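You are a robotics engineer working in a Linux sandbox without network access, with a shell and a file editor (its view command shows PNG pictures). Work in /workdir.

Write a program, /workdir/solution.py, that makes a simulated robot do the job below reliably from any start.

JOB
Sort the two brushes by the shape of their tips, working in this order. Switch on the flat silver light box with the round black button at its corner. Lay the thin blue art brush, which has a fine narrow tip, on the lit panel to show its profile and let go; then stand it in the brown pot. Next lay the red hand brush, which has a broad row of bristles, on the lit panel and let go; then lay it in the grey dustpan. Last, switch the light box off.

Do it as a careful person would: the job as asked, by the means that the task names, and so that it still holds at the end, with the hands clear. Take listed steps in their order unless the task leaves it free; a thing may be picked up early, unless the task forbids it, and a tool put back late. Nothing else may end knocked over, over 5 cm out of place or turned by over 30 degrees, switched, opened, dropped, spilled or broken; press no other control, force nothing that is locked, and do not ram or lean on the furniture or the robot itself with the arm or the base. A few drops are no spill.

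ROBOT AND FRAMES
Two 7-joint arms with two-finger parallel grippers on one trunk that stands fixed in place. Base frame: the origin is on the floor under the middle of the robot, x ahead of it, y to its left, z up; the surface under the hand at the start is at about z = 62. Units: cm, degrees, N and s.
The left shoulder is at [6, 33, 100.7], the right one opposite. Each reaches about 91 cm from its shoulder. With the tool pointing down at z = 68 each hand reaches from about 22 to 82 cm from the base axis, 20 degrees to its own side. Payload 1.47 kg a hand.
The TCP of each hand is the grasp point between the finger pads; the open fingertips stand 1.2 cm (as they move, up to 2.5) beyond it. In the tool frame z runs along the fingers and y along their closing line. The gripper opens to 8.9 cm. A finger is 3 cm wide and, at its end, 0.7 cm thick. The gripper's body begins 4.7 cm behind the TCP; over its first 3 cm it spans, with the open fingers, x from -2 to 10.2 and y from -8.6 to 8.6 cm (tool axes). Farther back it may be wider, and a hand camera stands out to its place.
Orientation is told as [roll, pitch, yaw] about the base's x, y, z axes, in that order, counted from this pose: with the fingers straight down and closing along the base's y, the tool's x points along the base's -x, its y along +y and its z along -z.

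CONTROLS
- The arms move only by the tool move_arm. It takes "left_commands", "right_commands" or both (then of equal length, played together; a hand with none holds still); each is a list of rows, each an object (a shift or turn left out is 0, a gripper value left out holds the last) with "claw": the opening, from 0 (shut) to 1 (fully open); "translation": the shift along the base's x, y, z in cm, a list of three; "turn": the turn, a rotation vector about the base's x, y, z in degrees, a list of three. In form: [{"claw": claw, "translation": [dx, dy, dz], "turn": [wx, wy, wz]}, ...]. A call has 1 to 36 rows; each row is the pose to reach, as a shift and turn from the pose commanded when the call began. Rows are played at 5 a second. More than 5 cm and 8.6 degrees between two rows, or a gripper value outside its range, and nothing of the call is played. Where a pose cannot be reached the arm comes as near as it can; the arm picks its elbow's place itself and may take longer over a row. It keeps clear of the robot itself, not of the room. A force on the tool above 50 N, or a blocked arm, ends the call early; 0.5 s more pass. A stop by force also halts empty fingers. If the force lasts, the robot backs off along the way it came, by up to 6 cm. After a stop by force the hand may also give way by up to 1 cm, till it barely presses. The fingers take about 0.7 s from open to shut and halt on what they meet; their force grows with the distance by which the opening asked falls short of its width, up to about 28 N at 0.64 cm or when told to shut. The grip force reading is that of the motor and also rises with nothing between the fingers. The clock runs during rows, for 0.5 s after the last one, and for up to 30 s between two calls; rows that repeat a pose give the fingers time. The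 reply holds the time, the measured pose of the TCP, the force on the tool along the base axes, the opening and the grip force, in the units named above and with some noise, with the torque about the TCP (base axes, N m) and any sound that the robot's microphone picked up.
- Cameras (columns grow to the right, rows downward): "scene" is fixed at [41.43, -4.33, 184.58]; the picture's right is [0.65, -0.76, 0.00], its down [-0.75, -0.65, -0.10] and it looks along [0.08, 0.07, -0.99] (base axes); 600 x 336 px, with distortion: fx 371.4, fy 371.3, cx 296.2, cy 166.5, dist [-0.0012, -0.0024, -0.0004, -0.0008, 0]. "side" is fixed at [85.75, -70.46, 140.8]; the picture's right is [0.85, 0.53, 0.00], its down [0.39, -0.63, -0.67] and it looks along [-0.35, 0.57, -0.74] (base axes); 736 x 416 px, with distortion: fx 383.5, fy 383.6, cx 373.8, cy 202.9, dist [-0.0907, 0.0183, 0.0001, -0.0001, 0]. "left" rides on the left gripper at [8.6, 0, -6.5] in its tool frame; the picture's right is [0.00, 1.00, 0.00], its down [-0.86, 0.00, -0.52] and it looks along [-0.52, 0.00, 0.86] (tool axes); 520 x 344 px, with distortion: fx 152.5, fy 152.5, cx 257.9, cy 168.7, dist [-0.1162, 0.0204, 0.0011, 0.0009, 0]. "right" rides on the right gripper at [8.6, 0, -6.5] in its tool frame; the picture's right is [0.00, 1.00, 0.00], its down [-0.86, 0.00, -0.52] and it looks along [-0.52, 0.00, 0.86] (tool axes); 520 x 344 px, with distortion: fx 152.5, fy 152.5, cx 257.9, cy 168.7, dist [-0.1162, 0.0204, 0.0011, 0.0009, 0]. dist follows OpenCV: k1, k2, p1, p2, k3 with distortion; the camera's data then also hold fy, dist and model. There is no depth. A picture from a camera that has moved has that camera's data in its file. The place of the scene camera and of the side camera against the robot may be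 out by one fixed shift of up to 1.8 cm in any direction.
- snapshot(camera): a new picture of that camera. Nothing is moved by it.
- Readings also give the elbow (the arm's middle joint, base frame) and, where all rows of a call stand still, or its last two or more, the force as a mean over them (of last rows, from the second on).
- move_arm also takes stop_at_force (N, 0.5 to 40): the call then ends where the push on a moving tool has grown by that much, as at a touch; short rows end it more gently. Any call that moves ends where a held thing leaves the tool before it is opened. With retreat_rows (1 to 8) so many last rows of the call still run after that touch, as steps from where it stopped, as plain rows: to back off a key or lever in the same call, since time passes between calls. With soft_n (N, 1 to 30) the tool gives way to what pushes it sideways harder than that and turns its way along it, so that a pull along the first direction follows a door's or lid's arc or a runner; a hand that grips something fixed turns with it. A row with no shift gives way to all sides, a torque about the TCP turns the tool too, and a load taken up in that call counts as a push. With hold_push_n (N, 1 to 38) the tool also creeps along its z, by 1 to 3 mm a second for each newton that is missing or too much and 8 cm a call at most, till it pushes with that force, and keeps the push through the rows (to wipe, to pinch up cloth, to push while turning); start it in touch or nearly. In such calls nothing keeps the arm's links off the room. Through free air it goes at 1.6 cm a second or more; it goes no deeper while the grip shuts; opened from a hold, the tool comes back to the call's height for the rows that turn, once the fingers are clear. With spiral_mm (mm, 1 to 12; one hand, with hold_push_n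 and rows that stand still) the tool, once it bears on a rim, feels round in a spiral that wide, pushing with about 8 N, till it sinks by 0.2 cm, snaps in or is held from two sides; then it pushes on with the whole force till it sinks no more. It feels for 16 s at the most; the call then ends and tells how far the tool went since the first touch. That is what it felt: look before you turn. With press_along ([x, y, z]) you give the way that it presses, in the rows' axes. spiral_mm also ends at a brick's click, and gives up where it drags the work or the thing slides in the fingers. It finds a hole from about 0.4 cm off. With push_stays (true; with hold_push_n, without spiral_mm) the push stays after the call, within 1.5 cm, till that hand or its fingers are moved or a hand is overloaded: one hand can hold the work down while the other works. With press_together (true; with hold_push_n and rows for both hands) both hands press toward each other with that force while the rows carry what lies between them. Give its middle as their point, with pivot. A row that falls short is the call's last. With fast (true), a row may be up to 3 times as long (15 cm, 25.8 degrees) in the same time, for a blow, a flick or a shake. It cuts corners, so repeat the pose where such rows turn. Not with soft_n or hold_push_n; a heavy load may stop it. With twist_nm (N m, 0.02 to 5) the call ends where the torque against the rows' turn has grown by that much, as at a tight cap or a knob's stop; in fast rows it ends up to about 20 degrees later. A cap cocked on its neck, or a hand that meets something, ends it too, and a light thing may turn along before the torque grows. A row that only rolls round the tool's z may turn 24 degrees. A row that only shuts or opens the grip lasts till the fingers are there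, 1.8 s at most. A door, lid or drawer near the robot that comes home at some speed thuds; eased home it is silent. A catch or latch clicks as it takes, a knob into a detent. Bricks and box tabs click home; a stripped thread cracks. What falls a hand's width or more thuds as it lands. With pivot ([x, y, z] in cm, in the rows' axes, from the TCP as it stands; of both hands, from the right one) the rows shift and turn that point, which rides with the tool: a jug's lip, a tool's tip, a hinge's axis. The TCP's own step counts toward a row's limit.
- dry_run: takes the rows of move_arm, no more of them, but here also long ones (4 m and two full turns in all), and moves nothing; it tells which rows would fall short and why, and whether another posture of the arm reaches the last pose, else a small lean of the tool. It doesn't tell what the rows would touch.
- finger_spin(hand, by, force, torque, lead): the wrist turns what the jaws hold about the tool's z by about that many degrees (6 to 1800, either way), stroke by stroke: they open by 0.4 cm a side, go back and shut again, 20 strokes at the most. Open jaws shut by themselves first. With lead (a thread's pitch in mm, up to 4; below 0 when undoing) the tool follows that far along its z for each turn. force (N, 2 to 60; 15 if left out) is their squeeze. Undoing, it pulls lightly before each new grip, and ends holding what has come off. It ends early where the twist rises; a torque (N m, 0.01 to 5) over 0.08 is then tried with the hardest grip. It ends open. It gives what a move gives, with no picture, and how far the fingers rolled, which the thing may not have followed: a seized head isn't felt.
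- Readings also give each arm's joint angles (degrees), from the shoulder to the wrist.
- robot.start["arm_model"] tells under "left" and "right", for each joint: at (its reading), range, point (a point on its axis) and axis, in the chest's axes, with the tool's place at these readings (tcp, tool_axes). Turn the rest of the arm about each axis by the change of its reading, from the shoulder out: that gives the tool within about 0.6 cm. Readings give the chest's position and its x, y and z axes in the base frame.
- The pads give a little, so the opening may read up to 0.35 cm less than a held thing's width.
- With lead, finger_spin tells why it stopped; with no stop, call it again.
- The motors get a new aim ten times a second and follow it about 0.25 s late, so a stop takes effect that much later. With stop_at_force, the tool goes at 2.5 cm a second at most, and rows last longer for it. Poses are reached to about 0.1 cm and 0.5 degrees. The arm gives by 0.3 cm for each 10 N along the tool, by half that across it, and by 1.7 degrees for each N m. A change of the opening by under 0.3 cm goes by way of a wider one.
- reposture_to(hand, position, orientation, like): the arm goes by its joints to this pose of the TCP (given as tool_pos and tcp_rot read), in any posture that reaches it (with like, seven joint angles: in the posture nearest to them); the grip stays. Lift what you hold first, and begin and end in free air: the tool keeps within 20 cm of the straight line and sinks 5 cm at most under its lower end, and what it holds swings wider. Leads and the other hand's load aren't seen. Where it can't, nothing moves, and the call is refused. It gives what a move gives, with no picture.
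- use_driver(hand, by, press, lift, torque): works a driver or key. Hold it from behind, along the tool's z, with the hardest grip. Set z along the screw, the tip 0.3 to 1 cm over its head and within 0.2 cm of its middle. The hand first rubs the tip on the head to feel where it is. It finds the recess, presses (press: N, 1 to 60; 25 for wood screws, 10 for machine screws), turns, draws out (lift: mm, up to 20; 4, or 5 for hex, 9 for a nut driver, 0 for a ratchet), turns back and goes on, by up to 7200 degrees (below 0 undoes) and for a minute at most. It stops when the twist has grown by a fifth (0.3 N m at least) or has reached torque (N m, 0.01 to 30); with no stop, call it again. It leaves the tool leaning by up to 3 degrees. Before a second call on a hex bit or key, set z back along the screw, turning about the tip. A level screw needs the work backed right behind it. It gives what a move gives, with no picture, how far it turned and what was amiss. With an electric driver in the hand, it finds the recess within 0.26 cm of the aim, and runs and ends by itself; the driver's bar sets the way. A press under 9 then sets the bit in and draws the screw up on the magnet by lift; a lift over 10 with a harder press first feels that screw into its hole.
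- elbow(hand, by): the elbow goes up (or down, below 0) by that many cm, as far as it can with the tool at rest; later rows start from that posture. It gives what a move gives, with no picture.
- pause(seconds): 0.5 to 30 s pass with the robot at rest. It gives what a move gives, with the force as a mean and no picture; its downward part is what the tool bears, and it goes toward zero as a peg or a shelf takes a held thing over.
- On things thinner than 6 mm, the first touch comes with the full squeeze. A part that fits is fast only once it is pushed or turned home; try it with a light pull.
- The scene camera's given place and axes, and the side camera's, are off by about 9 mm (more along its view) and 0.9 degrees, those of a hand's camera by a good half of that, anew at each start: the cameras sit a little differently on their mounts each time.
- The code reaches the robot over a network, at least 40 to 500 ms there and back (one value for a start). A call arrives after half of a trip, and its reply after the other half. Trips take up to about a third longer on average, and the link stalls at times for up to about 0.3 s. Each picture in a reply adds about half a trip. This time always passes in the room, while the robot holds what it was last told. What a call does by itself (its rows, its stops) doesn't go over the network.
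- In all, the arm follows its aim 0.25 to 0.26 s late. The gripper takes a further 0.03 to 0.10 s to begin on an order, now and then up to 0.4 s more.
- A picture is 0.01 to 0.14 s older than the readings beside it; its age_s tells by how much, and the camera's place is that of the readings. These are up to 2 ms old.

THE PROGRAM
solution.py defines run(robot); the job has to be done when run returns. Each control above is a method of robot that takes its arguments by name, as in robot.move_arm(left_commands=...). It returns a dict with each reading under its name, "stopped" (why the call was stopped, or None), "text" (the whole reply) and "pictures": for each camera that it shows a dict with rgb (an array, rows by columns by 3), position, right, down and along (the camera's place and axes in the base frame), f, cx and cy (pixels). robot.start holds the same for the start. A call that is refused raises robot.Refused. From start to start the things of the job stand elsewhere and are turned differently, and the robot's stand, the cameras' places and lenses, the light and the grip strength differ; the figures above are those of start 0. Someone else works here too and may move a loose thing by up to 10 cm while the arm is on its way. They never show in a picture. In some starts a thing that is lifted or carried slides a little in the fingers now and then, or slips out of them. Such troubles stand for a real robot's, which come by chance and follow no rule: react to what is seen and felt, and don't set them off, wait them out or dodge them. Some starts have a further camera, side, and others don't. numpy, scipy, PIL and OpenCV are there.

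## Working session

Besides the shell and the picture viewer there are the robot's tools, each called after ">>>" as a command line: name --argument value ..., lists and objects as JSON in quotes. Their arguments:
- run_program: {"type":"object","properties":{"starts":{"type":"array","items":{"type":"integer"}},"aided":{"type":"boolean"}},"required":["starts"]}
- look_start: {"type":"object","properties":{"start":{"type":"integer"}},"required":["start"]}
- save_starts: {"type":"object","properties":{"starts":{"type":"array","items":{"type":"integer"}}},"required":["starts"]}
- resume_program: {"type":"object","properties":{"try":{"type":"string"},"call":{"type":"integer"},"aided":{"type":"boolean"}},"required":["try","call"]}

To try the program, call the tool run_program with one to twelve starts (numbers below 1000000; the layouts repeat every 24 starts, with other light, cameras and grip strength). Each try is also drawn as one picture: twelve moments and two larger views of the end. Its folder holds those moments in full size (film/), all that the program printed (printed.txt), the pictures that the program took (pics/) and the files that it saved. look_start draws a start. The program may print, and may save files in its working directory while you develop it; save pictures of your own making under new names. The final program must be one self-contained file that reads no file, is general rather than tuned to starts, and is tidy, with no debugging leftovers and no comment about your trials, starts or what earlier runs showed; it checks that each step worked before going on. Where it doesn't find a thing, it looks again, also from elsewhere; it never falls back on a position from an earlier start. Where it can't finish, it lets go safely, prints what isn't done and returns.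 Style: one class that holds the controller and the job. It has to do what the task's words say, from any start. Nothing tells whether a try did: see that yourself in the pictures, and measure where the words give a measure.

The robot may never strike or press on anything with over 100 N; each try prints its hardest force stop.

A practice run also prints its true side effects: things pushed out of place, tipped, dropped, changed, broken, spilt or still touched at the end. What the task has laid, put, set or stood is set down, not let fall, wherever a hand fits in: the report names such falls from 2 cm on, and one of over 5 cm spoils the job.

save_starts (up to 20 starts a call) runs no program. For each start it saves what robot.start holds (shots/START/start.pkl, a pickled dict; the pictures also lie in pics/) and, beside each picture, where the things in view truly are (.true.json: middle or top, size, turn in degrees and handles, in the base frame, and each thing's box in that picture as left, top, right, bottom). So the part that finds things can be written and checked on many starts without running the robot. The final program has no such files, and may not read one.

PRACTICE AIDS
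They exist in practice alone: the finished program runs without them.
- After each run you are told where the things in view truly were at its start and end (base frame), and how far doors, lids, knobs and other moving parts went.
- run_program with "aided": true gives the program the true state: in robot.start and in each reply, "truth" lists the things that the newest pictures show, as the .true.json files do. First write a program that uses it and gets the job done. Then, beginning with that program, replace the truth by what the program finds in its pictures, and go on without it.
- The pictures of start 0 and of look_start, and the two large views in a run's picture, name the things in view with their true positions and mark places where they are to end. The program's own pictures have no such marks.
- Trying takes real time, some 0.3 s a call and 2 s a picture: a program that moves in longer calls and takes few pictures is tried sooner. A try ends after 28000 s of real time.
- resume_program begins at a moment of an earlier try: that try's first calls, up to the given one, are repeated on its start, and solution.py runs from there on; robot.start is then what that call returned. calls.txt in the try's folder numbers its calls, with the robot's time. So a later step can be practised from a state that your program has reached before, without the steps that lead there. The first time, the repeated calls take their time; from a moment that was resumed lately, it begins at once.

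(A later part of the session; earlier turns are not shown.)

```bash
cd /workdir && cat src/10_head.py src/20_arm.py
```

```text
"""Sort two brushes by the shape of their tips, showing each on a light box first.

Units are cm and degrees in the base frame. A tool pose is [x, y, z, yaw, tilt]: yaw is the
heading that the hand camera faces, and a positive tilt swings the fingers toward it.
A thing's pose is [x, y, z of what it rests on, yaw].
"""
from contextlib import suppress

import cv2
import numpy as np
from scipy.spatial.transform import Rotation

HANDS = ("left", "right")
CAMERAS = ("scene", *HANDS)
SIDE = {"left": 1, "right": -1}
DESK_Z = 62.0
DESK_HALF = np.array([34.75, 48.5])
FULL_OPENING = 8.9
TOOL_DOWN = np.diag([-1.0, 1.0, -1.0])
FINGERTIPS = np.array([[1.5, -4.8, 0.93], [1.5, 4.8, 0.93]])  # as the hand camera sees them, open
# Balls that fill an arm's links: a joint, a radius, and shifts from that joint along the last five axes.
LINK_BALLS = np.array([
    (1, 8.0, 0, 0, 0, 0, 0), (1, 8.0, -10, 0, 0, 0, 0), (1, 7.0, -20, 0, 0, 0, 0), (2, 7.0, 0, 0, 0, 0, 0),
    (3, 6.5, 0, 0, 0, 0, 0), (3, 6.5, 0, 7.5, 0, 0, 0), (4, 7.0, 0, 5, 30, 0, 0), (4, 6.5, 0, 0, 24, 0, 0),
    (4, 6.0, 0, 0, 16, 2, 0), (4, 5.0, 0, 0, 8, 8, 0), (5, 5.5, 0, 0, 0, 7.5, 0), (5, 6.0, 0, 0, 0, 0, 0),
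    (6, 6.0, 0, 0, 0, 0, 9)])
FLIPPED = -15.0  # the sixth joint's angle below which the wrist is bent over backward, which shortens the reach
WOOD_TONE = np.array([4.89, 4.72, 4.565])  # log colour of the desk under neutral light

BOX_HEIGHT = 2.2
BOX_HALF = np.array([16.0, 21.0])
BUTTON = np.array([-14.0, -16.5, 2.4])  # in the light box's frame
PANEL_MIDDLE = np.array([0.9, 0.0, BOX_HEIGHT])
PANEL_HALF = np.array([12.6, 18.5])
POT_RADIUS, POT_HEIGHT, POT_FLOOR = 3.8, 8.5, 0.7
PAN_FLOOR = 0.3
ART_HALF, ART_RADIUS = 11.25, 0.45  # the art brush's x points to its tip
ART_PROFILE = np.array([  # along it, over shaft, ferrule and hairs: how blue it looks, and how dark
    [-11.6, -10.8, -5.0, 2.0, 4.6, 5.3, 7.7, 8.5, 10.0, 11.5],
    [0.0, 0.15, 0.55, 0.85, 0.7, 0.2, 0.15, -0.25, -0.25, 0.0],
    [0.0, 0.2, 0.5, 0.7, 0.6, 0.3, 0.25, 0.6, 0.5, 0.0]])
PAN_MIDDLE = np.array([3.7, 0.0, PAN_FLOOR])  # the dustpan's x points to its lip
HAND_WEIGHT, HAND_BALANCE = 2.3, 3.7  # the hand brush's weight in N, and where along it that acts
ON_SIDE = {"brush on its left": 1, "brush on its right": -1}  # the hand brush on a side: where its back faces in y
LEAN = 12.0  # of the art brush as it is let go in the pot

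# What to keep clear of: the margin wanted, and blocks (middle, half sizes, rounding) in the thing's frame.
SOLIDS = {
    "robot": (4.0, [(0, 0, 37, 15, 46, 37, 0)]),
    "desk": (6.0, [(0, 97, 50, 200, 40, 150, 0), (76, 0, 50, 40, 200, 150, 0),  # the walls of its corner
                   (0, -101, 0, 200, 40, 18, 0), (-90, -101, 0, 50, 40, 45, 0)]),  # the bench beside it
    "light box": (1.5, [(0, 0, 1.1, 16, 21, 1.1, 0)]),
    "pot": (2.0, [(0, 0, 4.25, 0, 0, 4.25, POT_RADIUS)]),
    "dustpan": (2.0, [(-3.9, 0, 2.9, 0.8, 12.2, 2.9, 0), (-10.6, 0, 5.5, 6.6, 1.3, 1, 0)]
                + [(x, y, top / 2, 2.2, 0.4, top / 2, 0) for y in (-11.8, 11.8)
                   for x, top in ((-2, 5.5), (2.4, 5.2), (6.8, 3.4), (11.2, 1.6))]),
    "art brush": (1.0, [(0, 0, ART_RADIUS, ART_HALF, ART_RADIUS, ART_RADIUS, 0)]),
    "standing brush": (3.0, [(0, 0, 12, 0, 0, 12, 11)]),
    "hand brush": (2.0, [(6.3, 0, 3.9, 7.9, 1.8, 3.9, 0), (-7.8, 0, 6.5, 6.4, 1.2, 1.2, 0)]),  # x to its head
    "brush on its back": (2.0, [(6.3, 0, 3.4, 7.9, 1.8, 3.4, 0), (-7.8, 0, 1.2, 6.4, 1.2, 1.2, 0)]),
    **{form: (2.0, [(6.3, 0, 1.8, 7.9, 3.0, 1.8, 0), (-7.8, 3.7 * back, 3.0, 6.4, 1.0, 0.6, 0)])
       for form, back in ON_SIDE.items()},
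}
FORMS = {"light box": ("light box", "lit panel"), "art brush": ("art brush", "standing brush"),
         "hand brush": ("hand brush", "brush on its back", *ON_SIDE)}
TOO_COSTLY = 14.0
MOVABLE = ("pot", "dustpan", "hand brush", "art brush")
HOME = {"art brush": "pot", "hand brush": "dustpan"}
WIDTH = {"art brush": 0.9, "hand brush": 3.6, "brush on its back": 3.6, **dict.fromkeys(ON_SIDE, 6.0)}
TIP_HEIGHTS = {"art brush": [0.12], "hand brush": [3.8], "brush on its back": [1.0, 2.5],
               **dict.fromkeys(ON_SIDE, [0.7, 2.5])}  # of the fingers above a brush's support, the best first
SKEWS = {"art brush": (0, -25, 25, -45, 45), "hand brush": (0, -15, 15, -30, 30),
         "brush on its back": (0, -25, 25)}
FINGER_CORNER = 1.3
HOVER = 12.0


class BrushSorter:
    """Finds the things with the cameras, plans on a model of the arms, and does the job."""

    def __init__(self, robot):
        self.robot = robot
        self.readings = dict(robot.start)
        self.arms = {hand: self.arm_model(hand) for hand in HANDS}
        self.aim = {hand: self.measured(hand) for hand in HANDS}  # the pose last commanded
        self.shapes = self.make_shapes()
        self.solids = dict(SOLIDS)
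        self.camera_shift = {hand: np.zeros(3) for hand in HANDS}
        self.wood = {}
        self.rays = {}
        self.things = {"robot": np.zeros(4)}  # poses
        self.doubt = {}  # how far each pose may be out
        self.form = {}  # how a brush lies, as a key of the shapes and solids
        self.holder = None
        self.held = None
        self.grasp = None  # the tool's pose in the held thing's frame
        self.way_back = {}  # for a hand that is down at its work, the clear pose that it came from
        self.shunned = {hand: [] for hand in HANDS}  # tool poses that led to nothing, each with a cost
        self.missed = np.zeros(4)  # where a close look last failed to show a thing
        self.handled = set()
        self.shining = False

    # ------------------------------------------------------------------ geometry

    @staticmethod
    def ramp(value, low, high):
        return np.clip((value - low) / (high - low), 0.0, 1.0)

    @staticmethod
    def wrap(angle):
        return (angle + 180.0) % 360.0 - 180.0

    @classmethod
    def near(cls, pose, other, distance, angle=180):
        return np.linalg.norm(pose[:3] - other[:3]) < distance and abs(cls.wrap(pose[3] - other[3])) <= angle

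    @staticmethod
    def grid(*axes):
        return np.stack(np.meshgrid(*axes, indexing="ij"), -1).reshape(-1, len(axes)).astype(float)

    @staticmethod
    def heading(yaw):
        angle = np.radians(yaw)
        return np.stack([np.cos(angle), np.sin(angle), np.zeros_like(angle)], -1)

    @staticmethod
    def to_base(pose, point):
        """Points of a thing's frame in the base frame."""
        pose, point = np.asarray(pose), np.asarray(point)
        cos, sin = np.cos(np.radians(pose[..., 3])), np.sin(np.radians(pose[..., 3]))
        return np.stack([pose[..., 0] + cos * point[..., 0] - sin * point[..., 1],
                         pose[..., 1] + sin * point[..., 0] + cos * point[..., 1],
                         pose[..., 2] + point[..., 2]], -1)

    @staticmethod
    def to_local(pose, point):
        """Points of the base frame in a thing's frame."""
        cos, sin = np.cos(np.radians(pose[3])), np.sin(np.radians(pose[3]))
        return (np.asarray(point) - pose[:3]) @ np.array([[cos, -sin, 0], [sin, cos, 0], [0, 0, 1]])

    @classmethod
    def compose(cls, pose, inner):
        """A thing's or tool's pose, given in another thing's frame, in the base frame."""
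        pose, inner = np.asarray(pose, float), np.asarray(inner, float)
        place = cls.to_base(pose, inner)
        rest = np.broadcast_to(inner[..., 3:], place.shape[:-1] + inner[..., 3:].shape[-1:]).copy()
        rest[..., 0] += pose[..., 3]
        return np.concatenate([place, rest], -1)

    @classmethod
    def held_pose(cls, tool, grasp):
        """The pose of a thing that a tool at this pose holds with this grasp."""
        pose = np.zeros_like(tool[..., :4])
        pose[..., 3] = tool[..., 3] - grasp[..., 3]
        pose[..., :3] = tool[..., :3] - cls.to_base(pose, grasp)
        return pose

    @classmethod
    def backed_off(cls, pose, distance):
        """Tool poses drawn back along the fingers."""
        pose = np.array(pose, float)
        pose[..., :3] -= distance * cls.tool_axes(pose)[..., 2]
        return pose

    @classmethod
    def tool_axes(cls, pose):
        """The tool's x, y and z as columns."""
        pose = np.asarray(pose, float)
        ahead, tilt = cls.heading(pose[..., 3]), np.radians(pose[..., 4:5])
        up = np.array([0.0, 0.0, 1.0])
        x = -np.cos(tilt) * ahead - np.sin(tilt) * up
        z = np.sin(tilt) * ahead - np.cos(tilt) * up
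        return np.stack([x, np.cross(z, x), z], -1)

    # ------------------------------------------------------------------ model of the arms

    def arm_model(self, hand):
        model = self.robot.start["arm_model"][hand]
        chest = np.array(self.readings["chest position"])
        turn = np.array(self.readings["chest axes"])
        axes = np.array(model["axis"]) @ turn
        return {"at": np.array(model["at"]), "range": np.array(model["range"]),
                "points": np.array(model["point"]) @ turn + chest,
                "axes": axes / np.linalg.norm(axes, axis=1, keepdims=True),
                "tcp": np.array(model["tcp"]) @ turn + chest,
                "tool": (np.array(model["tool_axes"]) @ turn).T}

    def joints(self, hand):
        return np.array(self.readings[hand + "_joint angles"])

    def opening(self, hand):
        return self.readings[hand + "_width"]

    def measured(self, hand):
        """The TCP's place and axes."""
        turn = Rotation.from_euler("xyz", self.readings[hand + "_tcp_rot"], degrees=True)
        return np.array(self.readings[hand + "_tool_pos"]), turn.as_matrix() @ TOOL_DOWN

    def pose(self, hand):
        _, pitch, yaw = self.readings[hand + "_tcp_rot"]
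        pose = np.array([*self.readings[hand + "_tool_pos"], yaw, -pitch])
        return self.wound(hand, pose, self.joints(hand)[6])

    def azimuth(self, hand, pose):
        offset = pose[..., :2] - self.arms[hand]["points"][1, :2]
        return np.degrees(np.arctan2(offset[..., 1], offset[..., 0]))

    def wound(self, hand, pose, wrist=0.0):
        """Poses with yaw counted as the last joint winds, so that a steady turn keeps off its stops."""
        pose = np.array(pose, float)
        middle = self.azimuth(hand, pose) + SIDE[hand] * (wrist + 180)
        pose[..., 3] = middle + self.wrap(pose[..., 3] - middle)
        return pose

    def chain(self, hand, joints):
        """TCP, tool axes, and each joint's point and axis, for rows of joint angles."""
        arm = self.arms[hand]
        turn = np.tile(np.eye(3), (len(joints), 1, 1))
        shift = np.zeros((len(joints), 3))
        points, axes = [], []
        for point, axis, angle in zip(arm["points"], arm["axes"], np.radians(joints - arm["at"]).T):
            points.append(turn @ point + shift)
            axes.append(turn @ axis)
            cross = np.cross(np.eye(3), axis)
            angle = angle[:, None, None]
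            turn = turn @ (np.eye(3) + np.sin(angle) * cross + (1 - np.cos(angle)) * (cross @ cross))
            shift = points[-1] - turn @ point
        return turn @ arm["tcp"] + shift, turn @ arm["tool"], np.stack(points, 1), np.stack(axes, 1)

    def follow(self, hand, joints, paths, swivel=1.0):
        """Joint angles and misses along tool paths [path, step, 5], by least joint motion.

        That is how the arm itself moves; with swivel 0 the third joint is held still.
        """
        joints = np.tile(joints, (len(paths), 1)) if joints.ndim == 1 else joints
        ease = np.array([1, 1, swivel, 1, 1, 1, 1])
        trail, misses = [], []
        for goal in paths.transpose(1, 0, 2):
            goal_axes = self.tool_axes(goal)
            for _ in range(2):
                tcp, tool, points, axes = self.chain(hand, joints)
                twist = np.cross(tool, goal_axes, axis=1).sum(2) / 2
                error = np.hstack([goal[:, :3] - tcp, 30 * twist])
                rates = np.concatenate([np.cross(axes, tcp[:, None] - points), 30 * axes], 2) * ease[:, None]
                normal = rates.transpose(0, 2, 1) @ rates + np.eye(6)
                step = np.degrees(rates @ np.linalg.solve(normal, error[..., None]))[..., 0] * ease
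                joints = joints + step / np.maximum(1, np.abs(step).max(1, keepdims=True) / 25)
            trail.append(joints)
            misses.append(np.linalg.norm(error, axis=1))
        return np.stack(trail, 1), np.stack(misses, 1)

    def posture(self, hand, poses):
        """Joint angles and misses for rows of tool poses, with the elbow straight above the arm."""
        azimuth = self.azimuth(hand, poses)
        joints = np.tile([0.0, 25, 0, 105, 0, 50, 0], (len(poses), 1))
        joints[:, 0] = -SIDE[hand] * azimuth
        joints[:, 6] = self.wrap(SIDE[hand] * (poses[:, 3] - azimuth) - 180)
        trail, misses = self.follow(hand, joints, np.repeat(poses[:, None], 4, 1), swivel=0.0)
        return trail[:, -1], misses[:, -1]

    @staticmethod
    def finger_reach(opening):
        """How far the fingertips stand beyond the TCP."""
        return np.sqrt(5.5 ** 2 - (opening / 2 - 0.9) ** 2) - 3.0

    def hand_balls(self, opening):
        """Balls [x, y, z, radius] that fill the gripper and its camera, in the tool frame."""
        tip, inner = self.finger_reach(opening), opening / 2
        finger = [(x, inner + 0.4, tip - 0.6, 0.55) for x in (-1, 0, 1)]
        finger += [(x, inner + 0.6, tip - back, 0.75) for x in (-0.8, 0.8) for back in (1.6, 2.7)]
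        finger += [(x, inner + 1.1, tip - 4.1, 1.1) for x in (-0.6, 0.6)]
        finger += [(0, inner + 2.5, tip - 6.1, 1.4), (0, 0.77 * inner + 4.1, -0.5 * inner - 4.7, 1.3)]
        half = finger + [(x, y, -5.8, 1.45) for x in (-1, 1) for y in (1.2, 3.6)] + [(0, 2.4, -10.0, 3.8)]
        body = [(0, 0, -15, 4.6), (-5, 0, -12, 3.6), (0, 0, -20, 5.0),
                (5, 0, -13, 2.0), (7, 0, -10.5, 1.8), (8.6, 0, -7.3, 2.6)]
        return np.array(half + [(x, -y, z, r) for x, y, z, r in half] + body)

    def arm_balls(self, hand, joints, carried):
        """Balls [row, ball, 4] that fill the arm's links, followed by those riding on the tool."""
        tcp, tool, points, axes = self.chain(hand, joints)
        links = points[:, LINK_BALLS[:, 0].astype(int)] + SIDE[hand] * LINK_BALLS[:, 2:] @ axes[:, 2:]
        riding = tcp[:, None] + carried[:, :3] @ tool.transpose(0, 2, 1)
        middles, radii = np.concatenate([links, riding], 1), np.append(LINK_BALLS[:, 1], carried[:, 3])
        return np.dstack([middles, np.broadcast_to(radii, middles.shape[:2])])

    def thing_balls(self, name):
        """Balls that fill a brush, in its own frame."""
        balls = []
        for block in self.solids[self.form.get(name, name)][1]:
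            middle, half = np.array(block[:3]), np.array(block[3:6])
            radius = half.min()
            spans = [np.linspace(-h, h, 1 + int(np.ceil(h))) for h in half - radius]
            balls.append(self.grid(*spans, radius) + [*middle, 0])
        return np.vstack(balls)

    def carried_balls(self, hand):
        """What the hand holds and the gripper itself, in the tool frame."""
        balls = self.hand_balls(self.opening(hand))
        if hand != self.holder:
            return balls
        load = self.thing_balls(self.held)
        load[:, :3] = (load[:, :3] - self.grasp[:3]) @ self.tool_axes(self.grasp)
        return np.vstack([load, balls])

    def present_balls(self, hand):
        return self.arm_balls(hand, self.joints(hand)[None], self.carried_balls(hand))[0]
```

```bash
cd /workdir && cat src/30_vision.py
```

```text
    # ------------------------------------------------------------------ cameras

    @staticmethod
    def distort(view, x, y):
        k1, k2, p1, p2, k3 = view["dist"]
        square = x * x + y * y
        gain = 1 + square * (k1 + square * (k2 + square * k3))
        return (x * gain + 2 * p1 * x * y + p2 * (square + 2 * x * x),
                y * gain + 2 * p2 * x * y + p1 * (square + 2 * y * y))

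    def project(self, view, points):
        """Columns and rows of base-frame points; those behind the lens fall outside the picture."""
        seen = (points - view["origin"]).astype(np.float32) @ view["axes"].T.astype(np.float32)
        depth = np.maximum(seen[..., 2], 1e-3)
        x, y = np.clip(seen[..., 0] / depth, -3, 3), np.clip(seen[..., 1] / depth, -3, 3)
        x, y = self.distort(view, x, y)
        return x * view["f"][0] + view["centre"][0], y * view["f"][1] + view["centre"][1]

    def unproject(self, view, pixels):
        """Unit rays of pixels, in the camera's axes."""
        goal = (pixels - view["centre"]) / view["f"]
        plain = goal.copy()
        for _ in range(40):
            plain += 0.5 * (goal - np.stack(self.distort(view, plain[..., 0], plain[..., 1]), -1))
        rays = np.concatenate([plain, np.ones_like(plain[..., :1])], -1)
        return rays / np.linalg.norm(rays, axis=-1, keepdims=True)

    def lens(self, camera, picture):
        axes = np.array([picture["right"], picture["down"], picture["along"]], float)
        axes /= np.linalg.norm(axes, axis=1, keepdims=True)
        return {"camera": camera, "axes": axes,
                "origin": np.array(picture["position"]) + self.camera_shift.get(camera, np.zeros(3)) @ axes,
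                "f": (float(picture["f"]), float(picture.get("fy", picture["f"]))),
                "centre": (float(picture["cx"]), float(picture["cy"])),
                "dist": [float(k) for k in picture.get("dist", np.zeros(5))]}

    def snapshot(self, camera):
        return self.robot.snapshot(camera=camera)["pictures"][camera]

    def look(self, camera):
        return self.make_view(camera, self.snapshot(camera))

    def calibrate(self, hand, pictures):
        """Correct a hand camera's place by where it sees the open fingertips."""
        levels = [picture["rgb"].max(2).astype(np.float32) for picture in pictures]
        levels = [level / max(np.percentile(level[200:280, 140:380], 10), 1) for level in levels]
        for level in [np.max(levels, 0)] + levels:
            dark = cv2.morphologyEx((level[175:] < 1.55).astype(np.uint8), cv2.MORPH_OPEN, np.ones((3, 3)))
            labels = cv2.connectedComponents(dark)[1]
            tips = []
            for first, last in ((150, 230), (285, 365)):
                counts = np.bincount(labels[60:90, first:last].ravel(), minlength=2)
                rows, columns = np.nonzero(labels[:, first:last] == counts[1:].argmax() + 1)
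                if len(rows):
                    tips.append([first + columns[rows < rows.min() + 5].mean(), 175 + rows.min()])
            if len(tips) < 2 or abs(tips[0][1] - tips[1][1]) > 3 or tips[0][1] < 180:
                continue
            view = self.lens(hand, pictures[-1])
            tcp, tool = self.measured(hand)
            rays = self.unproject(view, np.array(tips)) @ view["axes"]
            across = np.eye(3) - rays[:, :, None] * rays[:, None]
            ends = tcp + FINGERTIPS @ tool.T
            shift = np.linalg.solve(across.sum(0), np.einsum("nij,nj->i", across, ends)) - view["origin"]
            if np.linalg.norm(shift) < 2.5:
                self.camera_shift[hand] += view["axes"] @ shift
                return

    def unhidden(self, view, rays):
        """Which rays pass the arms and what they hold."""
        clear = np.ones(rays.shape[:2], bool)
        for hand in HANDS:
            balls = self.present_balls(hand)
            own = hand == view["camera"]
            for *middle, radius in balls[len(LINK_BALLS):-3] if own else balls:
                offset = middle - view["origin"]
                room = offset @ offset - (radius + (0.2 if own else 1.0)) ** 2
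                if room > 0:
                    clear &= rays @ offset < np.sqrt(room)
        return clear

    def wood_tone(self, camera, tones, on_desk):
        """The desk's log colour, against which all colours are judged whatever the light."""
        if camera not in self.wood:
            bright = tones[tones[..., 1] > np.percentile(tones[..., 1], 40)]
            warmth = bright[:, 0] - bright[:, 2]
            grey = np.median(bright[warmth < np.percentile(warmth, 40)], 0)
            self.wood[camera] = grey - grey[1] + WOOD_TONE
        for slack in (0.06, 0.04):
            change = tones - self.wood[camera]
            alike = on_desk & (np.abs(np.diff(change)) < slack).all(-1) & (np.abs(change[..., 1]) < 0.7)
            if alike.sum() > 200:
                self.wood[camera] = np.median(tones[alike], 0)
        return self.wood[camera]

    def make_view(self, camera, picture):
        """A picture with its lens and, for each colour, a map from -1 (no) over 0 (hidden) to 1."""
        view = self.lens(camera, picture)
        rgb = picture["rgb"]
        height, width = rgb.shape[:2]
        if camera not in self.rays:
            pixels = np.stack(np.meshgrid(np.arange(1.0, width, 3), np.arange(1.0, height, 3)), -1)
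            self.rays[camera] = self.unproject(view, pixels)
        rays = self.rays[camera] @ view["axes"]
        clear = self.unhidden(view, rays)
        ground = view["origin"] + rays * (view["origin"][2] - DESK_Z) / np.maximum(-rays[..., 2:], 1e-3)
        tone = np.log(cv2.GaussianBlur(rgb.astype(np.float32), (0, 0), 0.6) + 3)
        tone -= self.wood_tone(camera, tone[1::3, 1::3], clear & self.on_desk(ground, 0)).astype(np.float32)
        light = tone.mean(2)
        red_green, green_blue = tone[..., 0] - tone[..., 1], tone[..., 1] - tone[..., 2]
        warmth = red_green + green_blue
        ramp = self.ramp
        level = rgb.astype(np.float32).mean(2)
        around = cv2.morphologyEx(level, cv2.MORPH_CLOSE, np.ones((13, 13)))
        white = ramp(level, 200, 220)
        streak = ramp(around - level, 8, 50) * ramp(around, 205, 220)  # a thin shadow on the lit panel
        glare = ramp(cv2.blur(white, (45, 45)), 0.0, 0.4)  # which washes colours out
        red = ramp((red_green - np.maximum(green_blue, 0)) * (1 + glare), 0.18, 0.45)
        olive = ramp((green_blue - red_green) * (1 + glare), 0.03, 0.13) * ramp(-red_green, -0.14, -0.08)
        neutral = np.maximum(ramp(-warmth, 0.10, 0.28), white)
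        colours = {
            "wood": ramp(-np.abs(warmth), -0.28, -0.10) * ramp(-red_green, -0.25, -0.12) * ramp(light, -0.7, -0.4),
            "warm": ramp(warmth, -0.25, 0.0),
            "silver": neutral * ramp(light, -0.35, -0.1),
            "grey": neutral * ramp(-light, -0.3, -0.1) * ramp(light, -1.0, -0.6),
            "black": ramp(-light, 0.45, 0.95) * ramp(-red_green, -0.3, -0.1),
            "dark": ramp(-light, -0.05, 0.65),
            "red": red,
            "maroon": ramp(red_green, 0.05, 0.2) * ramp(-green_blue, 0.0, 0.1),
            "brown": ramp(green_blue, 0.05, 0.2) * ramp(red_green, -0.02, 0.08),
            "bristly": ramp(cv2.blur(np.maximum(olive, streak * (1 - red)), (5, 5)), 0.05, 0.45),
            "cool": np.maximum(ramp(-warmth, 0.0, 0.8) * (1 - white), streak),
            "blue": np.maximum(ramp(-green_blue, 0.22, 0.42) * ramp(-warmth, 0.3, 0.5), streak),
            "white": white,
        }
        seen = np.kron(clear, np.ones((3, 3), np.float32))
        seen = cv2.copyMakeBorder(seen, 0, 3, 0, 3, cv2.BORDER_REPLICATE)[:height, :width]
        view["maps"] = {name: (2 * value - 1).astype(np.float32) * seen for name, value in colours.items()}
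        view["maps"].update(seen=np.ascontiguousarray(seen), tone=tone, level=level)
        return view

    def sample(self, view, points, *names):
        """The named maps' values where base-frame points appear."""
        columns, rows = self.project(view, points)
        count = columns.size
        block = [np.resize(axis.astype(np.float32), (count // 1024 + 1, 1024)) for axis in (columns, rows)]
        values = [cv2.remap(view["maps"][name], *block, cv2.INTER_LINEAR) for name in names]
        values = [v.reshape(-1, *v.shape[2:])[:count].reshape(columns.shape + v.shape[2:]) for v in values]
        return values[0] if len(names) == 1 else values

    # ------------------------------------------------------------------ finding things

    def make_shapes(self):
        """For each form of a thing: the least score, search steps (cm, degrees), turn of symmetry, and parts.

        A part is (colour, weight, points); a weight below 0 says that the colour is absent there.
        """
        grid, span = self.grid, np.linspace

        def ring(radius, z, count=16):
            return radius * self.heading(np.arange(count) * 360 / count) + [0, 0, z]

        def frame(x, y, z):
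            return np.vstack([grid([-x, x], span(-y, y, 14), z), grid(span(-x, x, 11), [-y, y], z)])

        def ends(reach):
            return np.vstack([grid(reach, 0, 5.2), grid(np.negative(reach), 0, 7.0)])

        shaft = span(-7.5, 7.5, 14)
        head, handle = span(-0.5, 13.4, 10), span(-13.4, -2.5, 8)
        leaning = span([3.0, 0, 8.8], [6.6, 0, 13.6], 8)  # the shaft above the pot's rim
        beside = np.vstack([leaning + step for step in ([0, 1, 0], [0, -1, 0], [0.8, 0, -0.6], [-0.8, 0, 0.6])])
        shapes = {
            "light box": (0.5, 2.0, 6, 180, [
                ("silver", 3, np.vstack([frame(15.3, 20.3, 2.2), frame(8, 12, 2.2)[::3]])),
                ("wood", 1, frame(17.8, 22.8, 1.0)), ("silver", -2, frame(17.0, 22.0, 1.5))]),
            "lit panel": (0.5, 1.5, 6, 180, [
                ("white", 1, np.vstack([frame(*PANEL_HALF - inset, BOX_HEIGHT) for inset in (0.8, 3)])),
                ("white", -1, frame(*PANEL_HALF + 0.8, BOX_HEIGHT))]),
            "button": (0.35, 0.3, 360, 360, [
                ("dark", 1, np.vstack([ring(0.55, 0, 8), ring(0.25, 0, 4)])), ("dark", -1, ring(1.3, 0))]),
            "art brush": (0.22, 0.4, 3, 180, [
                ("cool", 3, grid(shaft, 0, ART_RADIUS)), ("blue", 2, grid(shaft, 0, ART_RADIUS)),
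                ("cool", -3, grid(shaft, [-1.0, 1.0], ART_RADIUS)),
                ("blue", -0.5, grid([-9.2, -8.6, 8.6, 9.2], 0, ART_RADIUS))]),
            "standing brush": (0.45, 0.5, 5, 360, [("blue", 1, leaning), ("blue", -0.5, beside)]),
            "hand brush": (0.55, 0.8, 5, 360, [
                ("red", 3, grid(head, [-1.0, 0, 1.0], 5.6)), ("red", 2, grid(handle, [-0.4, 0.4], 6.7)),
                ("red", -2, grid(head, [-2.6, 2.6], 5.6)), ("red", -2, grid(handle, [-1.7, 1.7], 6.7)),
                ("red", 1, ends([13.0, 13.4, 13.8])), ("red", -1, ends([14.6, 15.2, 16.0])),
                ("wood", -1, grid(span(1, 11, 6), 0, [2, 3.5]))]),
            "brush on its back": (0.67, 0.8, 5, 360, [
                ("bristly", 4, grid(span(-0.5, 13.4, 9), [-2.0, 2.0], 5.4)), ("red", 3, grid(handle[1:-2], 0, 1.2)),
                ("bristly", -2, grid([-2.2, -3.0, 15.0, 15.8], [-2.4, 2.4], 6.2)),
                ("red", -1, grid(handle[:-2], [-1.8, 1.8], 1.2)), ("red", -2, grid(head[1:-1], 0, 6.0)),
                ("white", -1, grid(head[1:], [-1.0, 1.0], 2.0))]),
            "pot": (0.4, 0.8, 360, 360, [
                ("brown", 2, np.vstack([ring(2.7, z, 8) for z in (1, 3, 5)])), ("brown", 2, ring(3.2, 8.2)),
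                ("brown", -2, ring(4.5, 8.5)), ("brown", -1, ring(4.3, 0.3))]),
            "dustpan": (0.5, 1.2, 5, 360, [
                ("grey", 2, grid([1, 5, 9], span(-9, 9, 5), 0.3)), ("grey", 1, grid(12.2, span(-10, 10, 9), 0.3)),
                ("black", 3, grid([13.7, 16.5], span(-11.3, 11.3, 9), 0.3)),
                ("black", -1, grid(17.9, span(-11, 11, 9), 0)),
                ("black", -1, grid([15.5, 16.7], [-13.0, 13.0], 0)),
                ("grey", 1, grid(span(-15, -6, 6), 0, 5.3)),
                ("grey", -1, grid(span(-15, -9, 4), [-2.5, 2.5], 5.3))]),
        }
        grip = span([-13.2, 4.0, 2.2], [-2.5, 3.35, 2.2], 9)
        parts = [("red", 3, grid(head, 2.3, 3.4)), ("red", 2, grip), ("bristly", 3, grid(head, [-1.6, 0.4], 3.0)),
                 ("red", -2, grid(head, 0.8, 3.4)), ("red", -1, grid(head[2:], 4.2, 1.0)),
                 ("red", -2, np.vstack([grip + [0, 1.6, 0], grip - [0, 1.6, 0]])),
                 ("red", 1, np.array([[13.2, 2.3, 3.4], [-13.5, 4.0, 1.8]])),
                 ("red", -1, np.array([[15.1, 2.3, 2.0], [-15.0, 4.0, 1.8]]))]
        for form, back in ON_SIDE.items():
            shapes[form] = (0.5, 0.8, 5, 360, [(*part[:2], part[2] * [1, back, 1]) for part in parts])
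        return shapes

    def agreement(self, view, parts, poses):
        """How well a thing at these poses explains the picture (-1 to 1), and the share in sight."""
        total = sum(abs(weight) for _, weight, _ in parts)
        score, share = 0.0, 0.0
        for colour, weight, points in parts:
            value, seen = self.sample(view, self.to_base(poses[:, None], points), colour, "seen")
            score = score + weight * value.mean(1) / total
            share = share + abs(weight) * seen.mean(1) / total
        return score, share

    def match(self, view, form, middle, radius, least_share=0.5):
        """The pose within a radius that best explains the picture: (pose, score, share in sight), or None."""
        least_score, step, turn, symmetry, parts = self.shapes[form]
        offsets = self.grid(*[np.arange(-radius, radius + step / 2, step)] * 2, 0)
        places = middle[:3] + offsets[np.linalg.norm(offsets, axis=1) <= radius + step]
        places = places[self.on_desk(places, 3.0)]
        if not len(places):
            return None
        if form != "button":
            places[:, 2] = DESK_Z if form in FORMS["light box"] else self.ground(places)
        colour, _, points = parts[0]
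        promise = self.sample(view, places + [0, 0, points[:, 2].mean()], colour)
        places = places[np.argsort(-promise)[:1000]]
        yaws = np.arange(0, symmetry, turn)
        poses = np.column_stack([np.repeat(places, len(yaws), 0), np.tile(yaws, len(places))])
        if form in FORMS["hand brush"] and "hand brush" in self.handled:
            poses[:, 2] = np.maximum(*[self.ground(self.to_base(poses, [x, 0, 0])) for x in (HAND_BALANCE, 12)])
        sparse = [(colour, weight, points[::1 + len(points) // 20]) for colour, weight, points in parts]
        scores = self.agreement(view, sparse, poses)[0]
        around = np.arange(-2, 3) / 2
        nudges = self.grid(around * step, around * step, 0, around * turn if turn < 360 else 0)
        found = []
        for _ in range(4):
            pose = poses[scores.argmax()]
            alike = np.abs(self.wrap(poses[:, 3] - pose[3])) < 20
            scores[alike & (np.linalg.norm(poses[:, :2] - pose[:2], axis=1) < 4 * step)] = -1
            for scale in (1.5, 1.0, 0.5, 0.3):
                trials = pose + nudges * scale
                value = self.agreement(view, parts, trials)[0]
                weight = np.exp((value - value.max()) / 0.004)
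                pose = weight @ trials / weight.sum()
            score, share = self.agreement(view, parts, pose[None])
            found.append((pose, float(score[0]), float(share[0])))
        pose, score, share = max(found, key=lambda hit: hit[1])
        if share < least_share or score < share * (least_score + 0.3 * (1 - share)):
            return None
        return pose, score, share

    def fit_desk(self, views):
        """The desk's pose, square to the light box, from its back and side edges."""
        def edges(x, y):
            return np.vstack([self.grid(np.linspace(-30, 30, 16), [-y, y], 0),
                              self.grid(x, np.linspace(-44, 44, 23), 0)])

        parts = [("warm", -np.sign(offset), edges(*DESK_HALF + offset)) for offset in (-3, -1, 1, 3)]
        box = self.things["light box"]
        box = box + [0, 0, 0, 180 * (self.heading(box[3]) @ box[:3] < 0)]
        poses = self.compose(box, self.grid(np.arange(-18, 19), np.arange(-27, 28), 0, 0))
        return poses[sum(self.agreement(view, parts, poses)[0] for view in views).argmax()]

    def on_desk(self, places, beyond):
        if "desk" not in self.things:
            return (places[..., 0] > 12) & (np.hypot(places[..., 0], places[..., 1]) < 110)
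        return (np.abs(self.to_local(self.things["desk"], places)[..., :2]) < DESK_HALF + beyond).all(-1)

    def ground(self, places):
        """The height of the desk or the light box under these places."""
        on_box = (np.abs(self.to_local(self.things["light box"], places)[..., :2]) < BOX_HALF).all(-1)
        return DESK_Z + BOX_HEIGHT * on_box

    def face_box(self, view, pose):
        """Turn a light box's outline so that its button is at the right corner."""
        if "light box" in self.things:
            return pose + [0, 0, 0, 180 * (abs(self.wrap(pose[3] - self.things["light box"][3])) > 90)]
        best, faced = 0, None
        for turned in (pose, pose + [0, 0, 0, 180]):
            hit = self.match(view, "button", self.to_base(turned, BUTTON), 2.0)
            if hit and hit[1] > best:
                best, faced = hit[1], turned
        return faced

    def art_brush_fits(self, view, shaft):
        """Poses of the art brush on the line of its shaft, and how well each fits the colours along it."""
        along = np.arange(-20, 20, 0.2)
        strip = self.to_base(shaft, self.grid(along, np.linspace(-1.4, 1.4, 15), ART_RADIUS))
        tone, seen = self.sample(view, strip.reshape(-1, 15, 3), "tone", "seen")
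        left, right = tone[:, :2].mean(1), tone[:, -2:].mean(1)
        plain = (seen.min(1) > 0.9) & (np.abs(left - right).max(1) < 0.35)
        contrast = tone.mean(1) - (left + right) / 2
        measured = np.stack([contrast[:, 2] - contrast[:, 0], -contrast.mean(1)]) * plain
        middles, sides = self.grid(np.arange(-9, 9, 0.1), [1, -1]).T
        places = sides[:, None] * (along - middles[:, None])
        expected = np.stack([np.interp(places, ART_PROFILE[0], row) for row in ART_PROFILE[1:]], 1) * plain
        sizes = np.linalg.norm(expected, axis=2) * np.linalg.norm(measured, axis=1)
        fits = ((expected * measured).sum(2) / np.maximum(sizes, 1e-6)) @ [0.6, 0.4]
        return self.compose(shaft, np.column_stack([middles, 0 * middles, 0 * middles, 90 - 90 * sides])), fits

    def find_lamp(self, views):
        """Keep clear of the dark red shade over the desk: the space that looks so from every side."""
        points = self.to_base(self.things["desk"], self.grid(
            np.arange(-30, 36, 1.5), np.arange(-48, 55, 1.5), np.arange(20, 52, 1.5)))
        votes = np.array([self.sample(view, points, "maroon") for view in views])
        hull = points[((votes > 0.3).sum(0) >= 2) & (votes > -0.3).all(0)]
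        if len(hull) < 40:
            return False
        middle = np.median(hull, 0)
        hull = hull[np.linalg.norm(hull - middle, axis=1) < 13]
        self.things["lamp"] = np.append(hull.mean(0), 0)
        self.solids["lamp"] = (5.0, [(0, 0, 1, 0, 0, 9, 8)])
        return True

    def spot(self, view, name, form, reach, least_share):
        """Look for one form of a thing, within reach of where it was or anywhere: (pose, score, share), or None."""
        if form == "standing brush":
            return self.match(view, form, self.things["pot"], 0.5, least_share)
        middle, radius = (self.things[name], reach) if reach else (np.array([45, 0, DESK_Z]), 95)
        hit = self.match(view, form, middle, radius, least_share)
        if not hit:
            return None
        pose = hit[0]
        if name == "light box":
            pose = self.face_box(view, pose)
            if form == "lit panel" and pose is not None:
                pose = self.compose(pose, [-PANEL_MIDDLE[0], 0, 0, 0])
        elif form == "art brush":
            poses, fits = self.art_brush_fits(view, pose)
            pose = poses[fits.argmax()] if fits.max() > 0.7 else None
        return None if pose is None else (pose, *hit[1:])

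    def notice(self, views, name, reach=None, least_share=0.65, any_form=True):
        """Update a thing's pose from the best of these pictures; tells whether any showed it."""
        found = []
        for view in views:
            for form in FORMS.get(name, [name]) if any_form else [self.form.get(name, name)]:
                hit = self.spot(view, name, form, reach, least_share)
                if hit:
                    pose, score, share = hit
                    distance = np.linalg.norm(pose[:3] - view["origin"])
                    doubt = (0.3 + 0.0006 * distance ** 2 if view["camera"] in HANDS else 4.5) / share ** 3
                    found.append((score - 0.05 * doubt, doubt, form if form in self.solids else name, pose))
        if not found:
            return False
        _, doubt, form, pose = max(found, key=lambda hit: hit[0])
        known = self.doubt.get(name, np.inf)
        if doubt <= known + 0.3 or not self.near(pose, self.things[name], doubt + known):
            self.things[name], self.form[name], self.doubt[name] = pose, form, doubt
        return True
```

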